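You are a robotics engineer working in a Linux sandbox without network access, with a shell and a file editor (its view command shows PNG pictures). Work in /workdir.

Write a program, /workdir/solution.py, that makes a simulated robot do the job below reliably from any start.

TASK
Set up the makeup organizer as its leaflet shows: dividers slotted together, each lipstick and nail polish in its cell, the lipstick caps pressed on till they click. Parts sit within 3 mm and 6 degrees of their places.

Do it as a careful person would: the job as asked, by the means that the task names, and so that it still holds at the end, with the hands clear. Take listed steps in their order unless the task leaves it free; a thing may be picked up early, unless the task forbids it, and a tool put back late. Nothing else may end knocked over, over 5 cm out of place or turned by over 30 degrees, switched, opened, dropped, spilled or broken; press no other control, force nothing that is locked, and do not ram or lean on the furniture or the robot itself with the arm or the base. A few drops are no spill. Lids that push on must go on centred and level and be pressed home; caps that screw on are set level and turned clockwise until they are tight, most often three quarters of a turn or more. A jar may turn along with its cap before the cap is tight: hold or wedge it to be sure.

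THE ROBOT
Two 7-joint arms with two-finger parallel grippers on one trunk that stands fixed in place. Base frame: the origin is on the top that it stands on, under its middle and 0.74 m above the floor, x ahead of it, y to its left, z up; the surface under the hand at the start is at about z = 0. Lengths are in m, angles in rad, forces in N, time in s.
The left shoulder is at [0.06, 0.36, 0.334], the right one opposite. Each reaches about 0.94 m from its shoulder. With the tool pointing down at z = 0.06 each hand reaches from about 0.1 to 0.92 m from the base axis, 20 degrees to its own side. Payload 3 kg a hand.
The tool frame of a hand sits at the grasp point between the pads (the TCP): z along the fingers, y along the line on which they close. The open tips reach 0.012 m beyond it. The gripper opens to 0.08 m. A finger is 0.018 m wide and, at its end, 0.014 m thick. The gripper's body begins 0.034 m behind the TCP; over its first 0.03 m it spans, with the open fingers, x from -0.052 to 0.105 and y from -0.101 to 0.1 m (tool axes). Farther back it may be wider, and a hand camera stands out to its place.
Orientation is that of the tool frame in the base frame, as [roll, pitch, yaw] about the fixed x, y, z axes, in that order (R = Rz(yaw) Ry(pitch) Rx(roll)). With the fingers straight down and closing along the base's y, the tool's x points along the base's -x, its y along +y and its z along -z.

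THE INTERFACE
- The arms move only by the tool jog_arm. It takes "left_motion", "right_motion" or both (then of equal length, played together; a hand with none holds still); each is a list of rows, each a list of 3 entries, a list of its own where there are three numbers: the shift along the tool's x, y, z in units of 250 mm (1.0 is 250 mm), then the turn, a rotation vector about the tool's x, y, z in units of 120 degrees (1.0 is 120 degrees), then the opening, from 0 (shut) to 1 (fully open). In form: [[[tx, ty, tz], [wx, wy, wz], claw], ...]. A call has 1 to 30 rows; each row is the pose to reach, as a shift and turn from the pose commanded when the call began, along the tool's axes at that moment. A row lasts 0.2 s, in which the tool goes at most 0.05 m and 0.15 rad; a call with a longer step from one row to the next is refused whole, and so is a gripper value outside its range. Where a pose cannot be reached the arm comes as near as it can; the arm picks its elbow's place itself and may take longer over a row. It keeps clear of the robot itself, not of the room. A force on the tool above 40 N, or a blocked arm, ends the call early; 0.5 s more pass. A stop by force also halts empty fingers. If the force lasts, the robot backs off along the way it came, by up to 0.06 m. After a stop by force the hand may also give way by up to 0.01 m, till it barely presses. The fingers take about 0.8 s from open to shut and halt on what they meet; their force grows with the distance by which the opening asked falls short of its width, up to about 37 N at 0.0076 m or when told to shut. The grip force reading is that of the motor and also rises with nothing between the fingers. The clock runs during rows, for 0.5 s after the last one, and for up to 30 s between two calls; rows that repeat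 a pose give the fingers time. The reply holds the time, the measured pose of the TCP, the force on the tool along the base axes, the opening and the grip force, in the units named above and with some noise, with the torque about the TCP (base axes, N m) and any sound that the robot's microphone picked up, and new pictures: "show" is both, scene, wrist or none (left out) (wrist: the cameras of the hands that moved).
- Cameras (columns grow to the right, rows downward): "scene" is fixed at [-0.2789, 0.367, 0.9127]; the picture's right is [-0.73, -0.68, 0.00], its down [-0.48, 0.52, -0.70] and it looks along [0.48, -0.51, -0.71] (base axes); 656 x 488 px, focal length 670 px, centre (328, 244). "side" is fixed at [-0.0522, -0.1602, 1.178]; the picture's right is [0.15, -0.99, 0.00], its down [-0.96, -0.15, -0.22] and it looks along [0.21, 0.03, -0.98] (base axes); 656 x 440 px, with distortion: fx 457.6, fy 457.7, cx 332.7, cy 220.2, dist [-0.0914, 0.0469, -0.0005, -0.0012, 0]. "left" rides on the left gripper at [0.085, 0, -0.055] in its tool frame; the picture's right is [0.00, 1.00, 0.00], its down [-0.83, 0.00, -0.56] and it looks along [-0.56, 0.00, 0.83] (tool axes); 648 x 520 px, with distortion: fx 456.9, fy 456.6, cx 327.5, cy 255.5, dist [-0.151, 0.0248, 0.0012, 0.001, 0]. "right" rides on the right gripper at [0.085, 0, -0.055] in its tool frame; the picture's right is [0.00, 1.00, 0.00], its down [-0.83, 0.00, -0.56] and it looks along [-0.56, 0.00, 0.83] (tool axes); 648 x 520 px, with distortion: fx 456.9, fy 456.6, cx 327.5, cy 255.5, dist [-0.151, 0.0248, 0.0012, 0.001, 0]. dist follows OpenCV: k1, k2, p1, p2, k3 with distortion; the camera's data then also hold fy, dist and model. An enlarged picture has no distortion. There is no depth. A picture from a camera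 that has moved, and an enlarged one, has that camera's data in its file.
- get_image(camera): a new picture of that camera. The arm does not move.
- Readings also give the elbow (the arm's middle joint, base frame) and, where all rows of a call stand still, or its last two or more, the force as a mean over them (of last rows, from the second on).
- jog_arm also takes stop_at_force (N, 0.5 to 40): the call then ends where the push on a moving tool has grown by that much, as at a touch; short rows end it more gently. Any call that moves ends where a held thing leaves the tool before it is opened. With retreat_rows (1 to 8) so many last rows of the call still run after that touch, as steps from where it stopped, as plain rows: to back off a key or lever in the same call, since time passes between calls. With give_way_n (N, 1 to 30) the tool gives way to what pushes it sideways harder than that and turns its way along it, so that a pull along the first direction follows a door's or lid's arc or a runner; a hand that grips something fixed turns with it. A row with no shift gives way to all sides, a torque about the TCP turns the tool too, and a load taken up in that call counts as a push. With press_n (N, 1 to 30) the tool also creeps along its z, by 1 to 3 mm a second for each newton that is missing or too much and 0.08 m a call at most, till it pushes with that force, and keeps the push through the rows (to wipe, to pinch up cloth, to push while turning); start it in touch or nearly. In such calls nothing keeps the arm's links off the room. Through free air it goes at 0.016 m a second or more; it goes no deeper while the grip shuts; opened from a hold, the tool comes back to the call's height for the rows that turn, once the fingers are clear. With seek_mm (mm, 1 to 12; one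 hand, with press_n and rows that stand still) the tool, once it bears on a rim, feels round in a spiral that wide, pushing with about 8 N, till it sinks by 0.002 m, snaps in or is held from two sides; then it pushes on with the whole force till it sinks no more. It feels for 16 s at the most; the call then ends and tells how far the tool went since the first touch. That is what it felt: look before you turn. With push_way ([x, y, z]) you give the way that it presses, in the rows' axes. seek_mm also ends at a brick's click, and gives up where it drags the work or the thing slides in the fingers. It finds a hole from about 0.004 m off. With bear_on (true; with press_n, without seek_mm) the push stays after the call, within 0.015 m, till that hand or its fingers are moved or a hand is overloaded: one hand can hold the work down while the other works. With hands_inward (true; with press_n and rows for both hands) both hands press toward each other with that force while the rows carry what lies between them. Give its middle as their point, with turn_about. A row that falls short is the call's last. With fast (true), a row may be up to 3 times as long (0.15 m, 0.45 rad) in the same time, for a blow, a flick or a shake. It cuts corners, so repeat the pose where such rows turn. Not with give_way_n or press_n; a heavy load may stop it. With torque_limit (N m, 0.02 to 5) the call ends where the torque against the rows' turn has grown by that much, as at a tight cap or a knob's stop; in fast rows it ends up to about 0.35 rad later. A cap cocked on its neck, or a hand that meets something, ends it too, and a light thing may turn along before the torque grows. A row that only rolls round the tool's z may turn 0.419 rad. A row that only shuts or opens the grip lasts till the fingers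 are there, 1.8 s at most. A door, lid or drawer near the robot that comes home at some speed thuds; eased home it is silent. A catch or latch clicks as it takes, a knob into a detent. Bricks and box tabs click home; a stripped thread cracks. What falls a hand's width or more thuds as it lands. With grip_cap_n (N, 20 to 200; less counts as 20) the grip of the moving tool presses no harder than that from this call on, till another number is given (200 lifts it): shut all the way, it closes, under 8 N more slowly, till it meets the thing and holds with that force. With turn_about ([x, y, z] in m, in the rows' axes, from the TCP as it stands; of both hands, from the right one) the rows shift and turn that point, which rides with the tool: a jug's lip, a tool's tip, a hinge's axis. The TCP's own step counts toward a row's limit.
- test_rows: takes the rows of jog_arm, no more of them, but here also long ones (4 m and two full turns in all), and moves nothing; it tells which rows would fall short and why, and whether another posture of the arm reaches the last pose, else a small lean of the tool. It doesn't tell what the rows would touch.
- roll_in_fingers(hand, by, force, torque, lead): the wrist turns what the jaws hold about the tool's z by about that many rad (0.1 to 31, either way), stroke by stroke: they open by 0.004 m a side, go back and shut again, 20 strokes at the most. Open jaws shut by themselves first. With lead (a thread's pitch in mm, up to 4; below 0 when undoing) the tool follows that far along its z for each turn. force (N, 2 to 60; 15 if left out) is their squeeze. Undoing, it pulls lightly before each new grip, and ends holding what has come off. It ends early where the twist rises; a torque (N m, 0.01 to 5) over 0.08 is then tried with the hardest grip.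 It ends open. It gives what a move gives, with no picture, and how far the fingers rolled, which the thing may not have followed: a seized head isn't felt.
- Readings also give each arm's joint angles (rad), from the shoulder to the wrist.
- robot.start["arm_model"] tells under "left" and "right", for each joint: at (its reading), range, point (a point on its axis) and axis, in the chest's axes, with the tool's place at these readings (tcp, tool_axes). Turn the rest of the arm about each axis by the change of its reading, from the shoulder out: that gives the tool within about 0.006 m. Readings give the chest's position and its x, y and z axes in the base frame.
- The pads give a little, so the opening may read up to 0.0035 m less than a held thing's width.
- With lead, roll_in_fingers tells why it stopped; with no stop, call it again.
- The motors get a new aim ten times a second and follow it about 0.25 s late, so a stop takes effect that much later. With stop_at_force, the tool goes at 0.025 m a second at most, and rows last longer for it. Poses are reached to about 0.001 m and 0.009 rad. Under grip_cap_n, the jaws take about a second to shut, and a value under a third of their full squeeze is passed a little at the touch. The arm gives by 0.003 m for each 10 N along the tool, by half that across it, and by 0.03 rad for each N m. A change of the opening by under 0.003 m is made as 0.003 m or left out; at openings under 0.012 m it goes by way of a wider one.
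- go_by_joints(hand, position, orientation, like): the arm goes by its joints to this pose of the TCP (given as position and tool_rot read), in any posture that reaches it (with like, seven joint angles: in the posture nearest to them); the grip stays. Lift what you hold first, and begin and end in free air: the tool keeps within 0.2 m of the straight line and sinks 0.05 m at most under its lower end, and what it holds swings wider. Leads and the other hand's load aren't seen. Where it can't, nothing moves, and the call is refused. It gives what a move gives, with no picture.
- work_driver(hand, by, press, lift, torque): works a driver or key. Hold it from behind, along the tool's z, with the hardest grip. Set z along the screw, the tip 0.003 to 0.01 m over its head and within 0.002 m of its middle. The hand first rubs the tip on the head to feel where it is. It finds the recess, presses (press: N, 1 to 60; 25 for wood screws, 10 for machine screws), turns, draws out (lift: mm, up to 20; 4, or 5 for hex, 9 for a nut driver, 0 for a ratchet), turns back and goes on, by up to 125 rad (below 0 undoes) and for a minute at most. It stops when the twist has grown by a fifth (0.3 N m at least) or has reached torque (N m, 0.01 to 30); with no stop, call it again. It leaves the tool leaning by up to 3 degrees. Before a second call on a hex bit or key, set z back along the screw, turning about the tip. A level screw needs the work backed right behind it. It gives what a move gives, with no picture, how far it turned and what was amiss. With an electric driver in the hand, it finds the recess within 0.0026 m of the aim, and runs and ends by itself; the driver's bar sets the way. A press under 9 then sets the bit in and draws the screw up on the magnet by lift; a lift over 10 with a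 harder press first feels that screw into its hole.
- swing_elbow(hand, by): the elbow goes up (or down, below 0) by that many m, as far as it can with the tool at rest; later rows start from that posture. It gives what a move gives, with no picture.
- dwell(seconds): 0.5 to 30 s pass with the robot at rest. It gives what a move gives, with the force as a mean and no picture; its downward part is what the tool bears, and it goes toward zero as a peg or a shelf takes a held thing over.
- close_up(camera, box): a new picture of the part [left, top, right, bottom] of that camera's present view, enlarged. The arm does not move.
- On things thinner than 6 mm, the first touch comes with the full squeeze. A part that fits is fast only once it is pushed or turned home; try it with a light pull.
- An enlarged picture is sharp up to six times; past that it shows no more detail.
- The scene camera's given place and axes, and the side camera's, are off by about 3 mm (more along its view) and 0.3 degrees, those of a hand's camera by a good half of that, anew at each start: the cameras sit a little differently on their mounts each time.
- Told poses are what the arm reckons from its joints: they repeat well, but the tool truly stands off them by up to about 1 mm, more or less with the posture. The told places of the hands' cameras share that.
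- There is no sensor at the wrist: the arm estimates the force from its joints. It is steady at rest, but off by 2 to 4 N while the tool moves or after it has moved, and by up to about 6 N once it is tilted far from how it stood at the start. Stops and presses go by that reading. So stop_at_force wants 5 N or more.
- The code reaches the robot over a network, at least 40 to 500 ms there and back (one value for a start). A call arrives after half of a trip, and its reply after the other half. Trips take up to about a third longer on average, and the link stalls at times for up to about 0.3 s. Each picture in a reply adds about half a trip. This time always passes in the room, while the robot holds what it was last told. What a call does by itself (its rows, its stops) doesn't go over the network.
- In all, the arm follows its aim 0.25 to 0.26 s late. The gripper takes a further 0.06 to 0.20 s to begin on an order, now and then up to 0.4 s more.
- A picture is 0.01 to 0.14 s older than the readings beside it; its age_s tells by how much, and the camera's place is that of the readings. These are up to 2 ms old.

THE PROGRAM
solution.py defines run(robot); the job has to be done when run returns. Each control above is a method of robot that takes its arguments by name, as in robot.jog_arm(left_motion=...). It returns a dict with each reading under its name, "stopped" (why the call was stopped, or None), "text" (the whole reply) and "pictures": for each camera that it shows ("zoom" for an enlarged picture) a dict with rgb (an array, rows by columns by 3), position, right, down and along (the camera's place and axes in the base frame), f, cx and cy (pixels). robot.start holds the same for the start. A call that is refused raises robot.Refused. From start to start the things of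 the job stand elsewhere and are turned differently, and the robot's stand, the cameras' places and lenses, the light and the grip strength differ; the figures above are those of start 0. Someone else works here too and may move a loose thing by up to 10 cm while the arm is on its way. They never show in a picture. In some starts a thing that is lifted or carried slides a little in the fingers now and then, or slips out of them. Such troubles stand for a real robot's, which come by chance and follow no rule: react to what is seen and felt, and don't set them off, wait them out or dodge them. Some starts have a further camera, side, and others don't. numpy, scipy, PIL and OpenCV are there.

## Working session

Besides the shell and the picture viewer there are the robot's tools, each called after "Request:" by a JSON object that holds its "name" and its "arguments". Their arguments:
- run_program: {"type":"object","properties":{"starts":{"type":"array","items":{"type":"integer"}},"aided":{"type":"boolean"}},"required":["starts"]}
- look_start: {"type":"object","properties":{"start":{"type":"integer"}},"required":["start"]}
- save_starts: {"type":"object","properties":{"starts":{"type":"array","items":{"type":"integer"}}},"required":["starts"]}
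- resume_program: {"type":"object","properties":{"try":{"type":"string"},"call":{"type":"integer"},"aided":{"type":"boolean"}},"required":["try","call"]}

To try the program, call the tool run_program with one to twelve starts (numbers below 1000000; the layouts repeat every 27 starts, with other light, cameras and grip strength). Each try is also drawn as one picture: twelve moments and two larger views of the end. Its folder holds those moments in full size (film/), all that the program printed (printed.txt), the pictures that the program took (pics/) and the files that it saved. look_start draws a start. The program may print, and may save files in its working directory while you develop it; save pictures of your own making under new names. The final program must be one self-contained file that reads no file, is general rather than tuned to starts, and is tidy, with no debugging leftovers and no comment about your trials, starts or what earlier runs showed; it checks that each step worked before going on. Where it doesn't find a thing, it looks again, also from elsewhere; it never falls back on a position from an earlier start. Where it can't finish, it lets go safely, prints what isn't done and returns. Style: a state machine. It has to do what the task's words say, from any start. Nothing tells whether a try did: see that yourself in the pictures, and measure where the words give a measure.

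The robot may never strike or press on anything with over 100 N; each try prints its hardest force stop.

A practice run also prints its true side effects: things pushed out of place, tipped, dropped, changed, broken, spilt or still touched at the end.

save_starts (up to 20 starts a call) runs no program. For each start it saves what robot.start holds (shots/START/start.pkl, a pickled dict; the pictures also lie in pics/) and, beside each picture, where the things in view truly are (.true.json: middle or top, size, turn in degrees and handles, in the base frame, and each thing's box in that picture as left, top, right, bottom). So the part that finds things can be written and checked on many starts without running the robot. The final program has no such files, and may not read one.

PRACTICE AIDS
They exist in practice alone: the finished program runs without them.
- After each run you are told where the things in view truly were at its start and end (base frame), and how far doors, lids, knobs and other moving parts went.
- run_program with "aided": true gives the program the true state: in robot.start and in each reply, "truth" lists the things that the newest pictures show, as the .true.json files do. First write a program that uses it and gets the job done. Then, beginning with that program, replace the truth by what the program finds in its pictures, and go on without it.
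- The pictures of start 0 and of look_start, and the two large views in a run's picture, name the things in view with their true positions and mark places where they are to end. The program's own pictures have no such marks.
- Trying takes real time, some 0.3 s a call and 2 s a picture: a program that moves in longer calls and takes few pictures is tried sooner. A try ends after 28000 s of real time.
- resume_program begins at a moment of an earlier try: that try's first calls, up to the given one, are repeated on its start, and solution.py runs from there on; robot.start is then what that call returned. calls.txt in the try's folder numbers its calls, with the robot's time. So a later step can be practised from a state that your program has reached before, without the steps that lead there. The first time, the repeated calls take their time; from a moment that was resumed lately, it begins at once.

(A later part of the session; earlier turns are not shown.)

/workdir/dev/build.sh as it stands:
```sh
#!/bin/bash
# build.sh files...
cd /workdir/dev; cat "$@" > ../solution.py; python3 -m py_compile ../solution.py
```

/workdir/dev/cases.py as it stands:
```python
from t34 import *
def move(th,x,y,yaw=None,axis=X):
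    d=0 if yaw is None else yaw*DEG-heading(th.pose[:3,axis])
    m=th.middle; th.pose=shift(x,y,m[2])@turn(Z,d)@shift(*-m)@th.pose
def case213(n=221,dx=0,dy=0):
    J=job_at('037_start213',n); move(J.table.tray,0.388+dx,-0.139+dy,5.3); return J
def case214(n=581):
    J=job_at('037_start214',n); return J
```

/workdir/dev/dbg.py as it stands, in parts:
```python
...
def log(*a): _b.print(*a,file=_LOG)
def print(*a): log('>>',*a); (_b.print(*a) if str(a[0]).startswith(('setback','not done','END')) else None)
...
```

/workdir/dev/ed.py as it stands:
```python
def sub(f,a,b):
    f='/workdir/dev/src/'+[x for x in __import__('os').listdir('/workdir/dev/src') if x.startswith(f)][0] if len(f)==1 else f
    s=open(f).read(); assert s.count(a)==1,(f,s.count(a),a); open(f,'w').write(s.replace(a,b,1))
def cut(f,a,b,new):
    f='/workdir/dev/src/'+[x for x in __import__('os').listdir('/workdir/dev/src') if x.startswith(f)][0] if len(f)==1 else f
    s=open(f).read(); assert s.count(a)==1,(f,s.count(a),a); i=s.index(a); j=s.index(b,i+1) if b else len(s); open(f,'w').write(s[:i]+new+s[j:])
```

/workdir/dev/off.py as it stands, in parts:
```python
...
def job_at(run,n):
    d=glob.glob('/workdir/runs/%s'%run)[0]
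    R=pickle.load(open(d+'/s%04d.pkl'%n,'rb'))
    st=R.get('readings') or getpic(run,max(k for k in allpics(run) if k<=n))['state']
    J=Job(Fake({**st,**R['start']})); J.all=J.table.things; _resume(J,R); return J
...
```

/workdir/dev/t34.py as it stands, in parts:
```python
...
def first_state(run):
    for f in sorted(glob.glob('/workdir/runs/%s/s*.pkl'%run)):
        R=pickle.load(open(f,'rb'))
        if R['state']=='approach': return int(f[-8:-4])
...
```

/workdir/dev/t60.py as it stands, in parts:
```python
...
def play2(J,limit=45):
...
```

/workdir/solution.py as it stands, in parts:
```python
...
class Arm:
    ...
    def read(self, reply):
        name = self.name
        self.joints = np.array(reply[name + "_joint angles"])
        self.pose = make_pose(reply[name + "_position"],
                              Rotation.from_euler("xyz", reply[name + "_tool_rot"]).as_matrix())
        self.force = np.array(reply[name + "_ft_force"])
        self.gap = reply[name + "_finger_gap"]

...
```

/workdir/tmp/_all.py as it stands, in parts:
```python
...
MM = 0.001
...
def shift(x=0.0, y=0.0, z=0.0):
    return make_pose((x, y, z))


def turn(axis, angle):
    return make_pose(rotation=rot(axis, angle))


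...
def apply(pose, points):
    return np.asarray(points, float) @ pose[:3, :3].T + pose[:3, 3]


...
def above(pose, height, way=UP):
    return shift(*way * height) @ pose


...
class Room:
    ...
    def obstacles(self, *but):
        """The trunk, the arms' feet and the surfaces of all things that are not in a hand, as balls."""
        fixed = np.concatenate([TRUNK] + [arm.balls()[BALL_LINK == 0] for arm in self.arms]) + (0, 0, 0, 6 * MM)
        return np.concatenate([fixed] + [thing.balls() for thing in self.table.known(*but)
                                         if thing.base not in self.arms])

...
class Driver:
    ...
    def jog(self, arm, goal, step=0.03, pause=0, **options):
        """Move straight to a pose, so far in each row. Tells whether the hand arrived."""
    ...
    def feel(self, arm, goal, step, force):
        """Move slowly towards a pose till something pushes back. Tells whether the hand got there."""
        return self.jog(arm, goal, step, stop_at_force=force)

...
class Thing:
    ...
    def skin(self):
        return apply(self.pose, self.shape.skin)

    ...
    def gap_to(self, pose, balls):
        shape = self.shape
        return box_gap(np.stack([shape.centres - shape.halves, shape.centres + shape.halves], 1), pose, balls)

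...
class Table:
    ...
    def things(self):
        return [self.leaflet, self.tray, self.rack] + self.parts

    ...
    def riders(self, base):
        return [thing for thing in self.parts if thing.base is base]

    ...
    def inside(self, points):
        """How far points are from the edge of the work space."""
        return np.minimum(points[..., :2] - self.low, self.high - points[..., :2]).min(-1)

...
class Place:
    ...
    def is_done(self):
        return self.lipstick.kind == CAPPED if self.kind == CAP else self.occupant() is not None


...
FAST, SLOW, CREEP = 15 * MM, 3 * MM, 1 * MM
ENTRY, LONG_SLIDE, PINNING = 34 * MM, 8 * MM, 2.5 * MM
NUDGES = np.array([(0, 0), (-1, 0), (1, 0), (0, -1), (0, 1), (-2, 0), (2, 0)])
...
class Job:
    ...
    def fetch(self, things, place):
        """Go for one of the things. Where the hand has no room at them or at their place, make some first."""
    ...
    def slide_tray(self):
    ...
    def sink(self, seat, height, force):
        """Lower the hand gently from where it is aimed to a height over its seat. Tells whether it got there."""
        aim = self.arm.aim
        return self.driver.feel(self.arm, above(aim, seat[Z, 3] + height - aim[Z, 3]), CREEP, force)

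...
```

View /workdir/tmp/m.png

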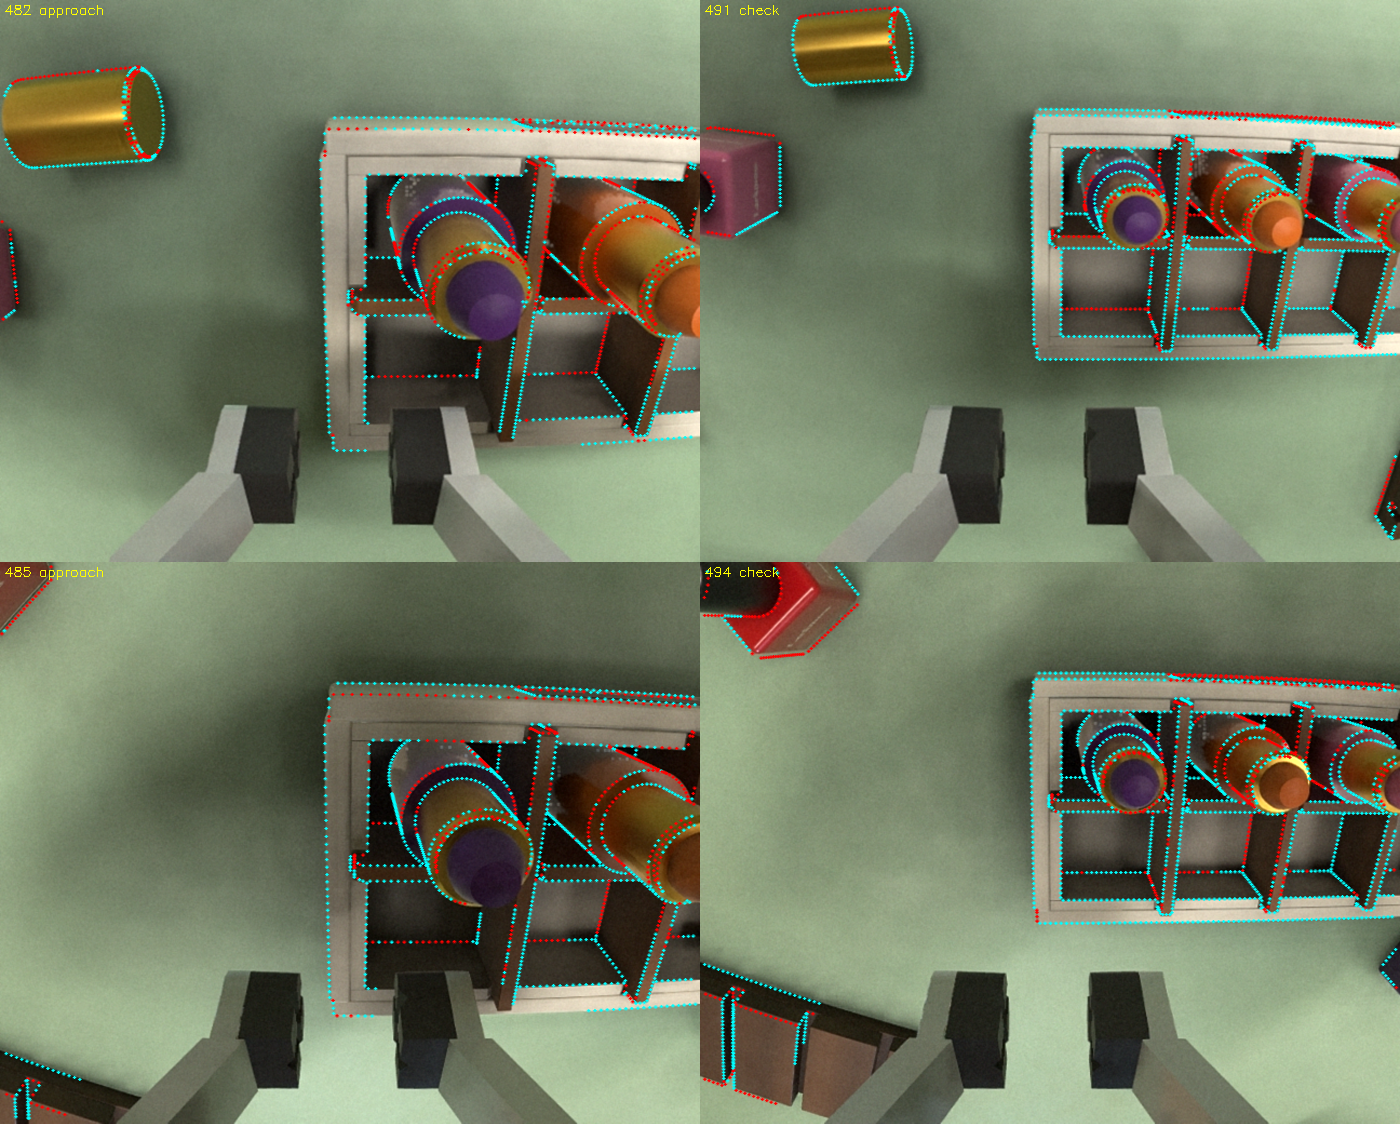

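```bash
cd /workdir/dev; cat resume.py; cmp ../solution.py ../tmp/solution_035.py; grep -n "def slide_tray" -A12 src/h_job.py; sed -n 484,490p ../runs/038_start224/calls.txt | cut -c1-200
```

```text
# resume.py RUN N [state] [extra.py]: build a dev solution that goes on from call N of that run
import sys,glob,pickle,base64,os
run,n=sys.argv[1],int(sys.argv[2]); R=pickle.load(open(glob.glob('/workdir/runs/%s/s%04d.pkl'%(run,n))[0],'rb')); R['n']=n
if len(sys.argv)>3 and sys.argv[3]!='-': R['state']=sys.argv[3]
open('/workdir/tmp/res.py','w').write('\nimport base64\nRESUME=pickle.loads(base64.b64decode(%r))\n'%base64.b64encode(pickle.dumps(R)))
os.system('./build.sh src/*.py dbg.py ../tmp/res.py '+' '.join(sys.argv[4:])); print(R['state'])
../solution.py ../tmp/solution_035.py differ: byte 65412, line 1333
315:    def slide_tray(self):
316-        arm, tray = self.arm, self.table.tray
317-        start = arm.pose
318-        self.driver.feel(arm, shift(*self.step) @ arm.aim, SLOW, 12)
319-        step = (arm.pose - start)[:3, 3] * (1, 1, 0)
320-        tray.pose = shift(*step) @ tray.pose
321-        self.table.tray_shift += step
322-        self.driver.set_opening(arm, self.grasp.width + RELEASE_PLAY)
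323-        self.rise(arm)
324-        return self.check
325-
326-    def lift(self):
327-        arm, grasp, thing = self.arm, self.grasp, self.grasp.thing
484 909.0 s jog_arm
485 912.1 s jog_arm
486 913.6 s jog_arm
487 916.1 s jog_arm
488 917.6 s jog_arm
489 920.3 s jog_arm
490 921.9 s jog_arm
```

```bash
cd /workdir/dev; cat > /tmp/e.py <<'E'
from ed import *
cut('h','    def slide_tray(self):','        step = (arm.pose - start)','''    def slide_tray(self):
        """Lead the tray along by its wall, with the wall eased off the table."""
        arm, tray = self.arm, self.table.tray
        start = arm.pose
        self.driver.jog(arm, above(arm.aim, EASING), CREEP)
        self.driver.feel(arm, shift(*self.step) @ arm.aim, SLOW, 12)
        self.sink(start, 0, 6)
''')
sub('h','ENTRY, LONG_SLIDE, PINNING = 34 * MM, 8 * MM, 2.5 * MM','ENTRY, LONG_SLIDE, PINNING, EASING = 34 * MM, 8 * MM, 2.5 * MM, 1.5 * MM')
E
./py /tmp/e.py; cat > exp15.py <<'E'

def HOOK(job,name):
    if name=='slide_tray': job.step=np.array(STEP)
    if name=='choose': raise Stop
STEP=(0.073,0.001,0)
E
python3 resume.py 038_start224 486 slide_tray exp15.py
```

```text
slide_tray
```

Request:
{"name": "resume_program", "arguments": {"try": "038_start224", "call": 486, "aided": true}}

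```text
start 224: the program ran to its end; ended at 928 s after 8 calls; force stops 0; side effects: none; picture: runs/039_start224/film.png
truly, at the start (base frame, m): makeup organizer middle [0.283, 0.03, 0.017], turned -86.0 degrees; long divider middle [0.419, 0.204, 0.022], turned -82.0 degrees; short divider middle [0.379, 0.199, 0.022], turned -82.0 degrees; short divider middle [0.34, 0.193, 0.022], turned -82.0 degrees; short divider middle [0.3, 0.188, 0.022], turned -82.0 degrees; red lipstick middle [0.269, -0.342, 0.033], turned -158.0 degrees; red nail polish middle [0.458, 0.054, 0.036], turned -58.0 degrees; pink lipstick middle [0.459, -0.055, 0.033], turned 87.0 degrees; pink nail polish middle [0.257, -0.16, 0.036], turned -97.0 degrees; orange lipstick middle [0.21, -0.325, 0.033], turned -20.0 degrees; orange nail polish middle [0.387, -0.241, 0.036], turned -76.0 degrees; purple lipstick middle [0.392, 0.071, 0.033], turned 91.0 degrees; purple nail polish middle [0.355, -0.332, 0.036], turned -39.0 degrees; lipstick cap middle [0.209, -0.105, 0.012], turned 94.0 degrees; lipstick cap middle [0.386, -0.004, 0.012], turned -147.0 degrees; lipstick cap middle [0.361, -0.43, 0.012], turned 114.0 degrees
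truly, at the end (base frame, m): makeup organizer middle [0.318, 0.05, 0.017], turned -86.0 degrees; long divider middle [0.314, 0.05, 0.024], turned -86.0 degrees; short divider middle [0.314, 0.089, 0.024], turned 4.0 degrees; short divider middle [0.32, 0.01, 0.024], turned 4.0 degrees; short divider middle [0.318, 0.05, 0.024], turned 4.0 degrees; red lipstick middle [0.294, 0.107, 0.043], turned 116.0 degrees; red nail polish middle [0.458, 0.054, 0.036], turned -58.0 degrees; pink lipstick middle [0.296, 0.069, 0.043], turned 151.0 degrees; pink nail polish middle [0.257, -0.16, 0.036], turned -97.0 degrees; orange lipstick middle [0.3, 0.027, 0.043], turned -106.0 degrees; orange nail polish middle [0.387, -0.241, 0.036], turned -76.0 degrees; purple lipstick middle [0.302, -0.011, 0.043], turned 109.0 degrees; purple nail polish middle [0.355, -0.332, 0.036], turned -39.0 degrees; lipstick cap middle [0.209, -0.105, 0.012], turned 94.0 degrees; lipstick cap middle [0.294, 0.107, 0.063], turned 53.0 degrees; lipstick cap middle [0.361, -0.43, 0.012], turned 114.0 degrees
END stopped by dev hook
END t=927 real=666 setbacks=0
```

```bash
cd /workdir/dev; export OMP_NUM_THREADS=1; ./build.sh src/*.py; cat > t61.py <<'E'
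# random moves of one thing in the middle of a teleported job
from t60 import *
import os
def runs_by_layout():
    d={}
    for r in sorted(glob.glob('/workdir/runs/0[23]*_start*')):
        if os.path.exists(r+'/log.txt') and open(r+'/log.txt').readline().startswith('SURVEY') and first_state(os.path.basename(r)): d[int(r.split('start')[-1])%27]=os.path.basename(r)
    return d
def shove(J,th,rng):
    T=J.table; balls=J.room.obstacles(th,*T.riders(th))
    for _ in range(200):
        a=rng.uniform(0,2*np.pi); L=rng.uniform(0.04,0.1); m=th.middle
        pose=shift(*(m+L*np.array([np.cos(a),np.sin(a),0])))@turn(Z,rng.uniform(-0.4,0.4))@shift(*-m)@th.pose
        c=apply(pose,th.shape.middle)
        if th.gap_to(pose,balls)>0.008 and c[0]>0.13 and T.inside(apply(pose,th.shape.skin)).min()>0.04:
            th.pose=pose; return 'moved %s to %s'%(th.name,(c[:2]*1e3).round())
    return 'no move'
def trial(seed):
    rng=np.random.default_rng(seed); D=runs_by_layout(); run=D[sorted(D)[seed%len(D)]]
    J=job_at(run,first_state(run))
    if J.table.high[0]==0.69: J.table.high[0]=J.table.leaflet.skin[:,0].max()+0.05
    t0=time.time(); note=[]; fetch=J.fetch
    plan={0 if rng.random()<0.5 else -1:'tray',int(rng.integers(4,16)):'part'}
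    def hooked(things,place):
        what=plan.pop(sum(p.is_done() for p in J.places),None)
        if what: note.append(shove(J,J.table.tray if what=='tray' else things[rng.integers(len(things))],rng))
        return fetch(things,place)
    J.fetch=hooked
    try: ok,out=play2(J)
    except Exception as e: ok,out=False,['CRASH %r'%e]
    return seed,run,ok,'%.0fs'%(time.time()-t0),note,out
if __name__=='__main__':
    print(len(runs_by_layout()),'layouts',flush=True)
    with mp.Pool(2) as P:
        for r in P.imap_unordered(trial,range(int(sys.argv[1]),int(sys.argv[2]))): print(*r,flush=True)
E
(./py t61.py 0 108 > ../tmp/mc1.txt 2>&1 &); sleep 560; cut -c1-260 ../tmp/mc1.txt
```

```text
27 layouts
0 033_start162 True 159s ['moved lipstick cap to [ 396. -320.]'] ['tick cap u2.0 (10s)']
1 033_start163 True 160s ['moved pink nail polish to [318.  62.]'] ['tick cap u2.0 (12s)', 'tick cap u2.0 (11s)']
2 033_start164 True 142s ['moved tray to [316. -86.]', 'moved pink lipstick to [ 145. -280.]'] ['tick cap u2.0 (13s)']
3 033_start165 True 161s ['moved tray to [ 311. -159.]', 'moved orange lipstick to [ 413. -146.]'] ['tick cap u2.0 (12s)']
4 033_start166 True 122s ['moved orange nail polish to [ 357. -338.]'] ['tick cap u2.0 (11s)']
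5 033_start167 True 147s ['moved red lipstick to [ 150. -269.]'] ['tick cap u2.0 (12s)', 'tick cap u2.0 (12s)', 'tick cap u2.0 (9s)', 'tick cap u2.0 (7s)']
6 033_start168 True 120s ['moved lipstick cap to [ 228. -304.]'] ['tick cap u2.0 (12s)', 'tick cap u2.0 (10s)', 'tick cap u2.0 (8s)', 'tick cap u2.0 (8s)']
```

```bash
free -m; cd /workdir/dev; (while pgrep -f "t61.py 0 108" >/dev/null; do sleep 20; done; echo done) 
```

```text
               total        used        free      shared  buff/cache   available
Mem:            3984         506        3273          13         500        3478
Swap:              0           0           0
Still running in the background as job /tmp/bash_jobs.1000/2e997149f32d (pid 24033).
```

```bash
cd /workdir/dev; pgrep -af t61.py | cut -c1-150; wc -l ../tmp/mc1.txt; grep -v " True " ../tmp/mc1.txt | cut -c1-300; grep -c SLIDE ../tmp/mc1.txt
```

```text
23900 /bin/bash ./py t61.py 0 108
41 ../tmp/mc1.txt
27 layouts
1
```

```bash
cat /tmp/bash_jobs.1000/2e997149f32d/rc 2>&1; ps -o pid,etime,time,cmd -p 24033,23903,23904 | cut -c1-120; cd /workdir/dev; grep -h "SLIDE\|CLEAR\|EARLY" ../tmp/mc1.txt | cut -c1-260
```

```text
cat: /tmp/bash_jobs.1000/2e997149f32d/rc: No such file or directory
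  PID     ELAPSED     TIME CMD
24033       40:13 00:00:00 bash /dev/fd/3
15 032_start150 True 162s ['moved red nail polish to [ 326. -304.]'] ['EARLY tick cap u2.0 (15s)', 'tick cap u2.0 (12s)', 'tick cap u2.0 (11s)', 'tick cap u2.0 (24s)']
18 027_start72 True 171s ['moved tray to [184.  71.]', 'moved orange lipstick to [366. -92.]'] ['SLIDE for short divider [42.  0.] r tilt 0 (9s)', 'tick cap u2.0 (12s)', 'tick cap u2.0 (15s)']
20 028_start101 True 226s ['moved tray to [ 354. -255.]', 'moved purple lipstick to [ 457. -320.]'] ['tick cap u2.0 (32s)', 'tick cap u2.0 (17s)', 'CLEAR l polish u2.0 (19s)']
24 037_start213 True 162s ['moved tray to [ 362. -182.]', 'moved pink nail polish to [157. -83.]'] ['CLEAR l polish u2.0 (24s)']
25 037_start214 True 184s ['moved tray to [167. -64.]', 'moved orange nail polish to [338. -97.]'] ['tick cap u2.0 (12s)', 'tick cap u2.0 (12s)', 'CLEAR l polish u2.0 (14s)', 'tick cap u2.0 (9s)']
```

```bash
cd /workdir/dev; ./build.sh src/*.py; cp ../solution.py ../tmp/solution_040.py; rm -rf ../tmp/src_040; cp -r src ../tmp/src_040; awk 'length>120' ../solution.py; grep -n "open(\|pickle\|truth\|dev only" ../solution.py; head -24 ../solution.py; diff ../tmp/solution_035.py ../solution.py | grep -c '^[<>]'; python3 - <<'E'
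import ast,re
s=open('/workdir/solution.py').read(); t=ast.parse(s)
names=[n.name for n in ast.walk(t) if isinstance(n,(ast.FunctionDef,ast.ClassDef))]+[x.id for n in t.body if isinstance(n,ast.Assign) for g in n.targets for x in ast.walk(g) if isinstance(x,ast.Name)]
print('unused:',[n for n in set(names) if len(re.findall(r'\b%s\b'%n,s))<2])
E
```

```text
"""Set up the makeup organizer: dividers, lipsticks, caps, nail polishes.

Lengths are in metres and angles in radians. A pose is a 4 x 4 matrix in the base frame.
"""
import collections
import contextlib
import functools
import itertools
import math

import cv2
import numpy as np
from scipy.spatial.transform import Rotation

MM = 0.001
DEG = math.pi / 180
X, Y, Z = 0, 1, 2
UP = np.array([0.0, 0.0, 1.0])
CIRCLE = np.radians(np.arange(0, 360, 15))


class Setback(Exception):
    """A step did not work; the job looks again and decides anew."""

152
unused: []
```

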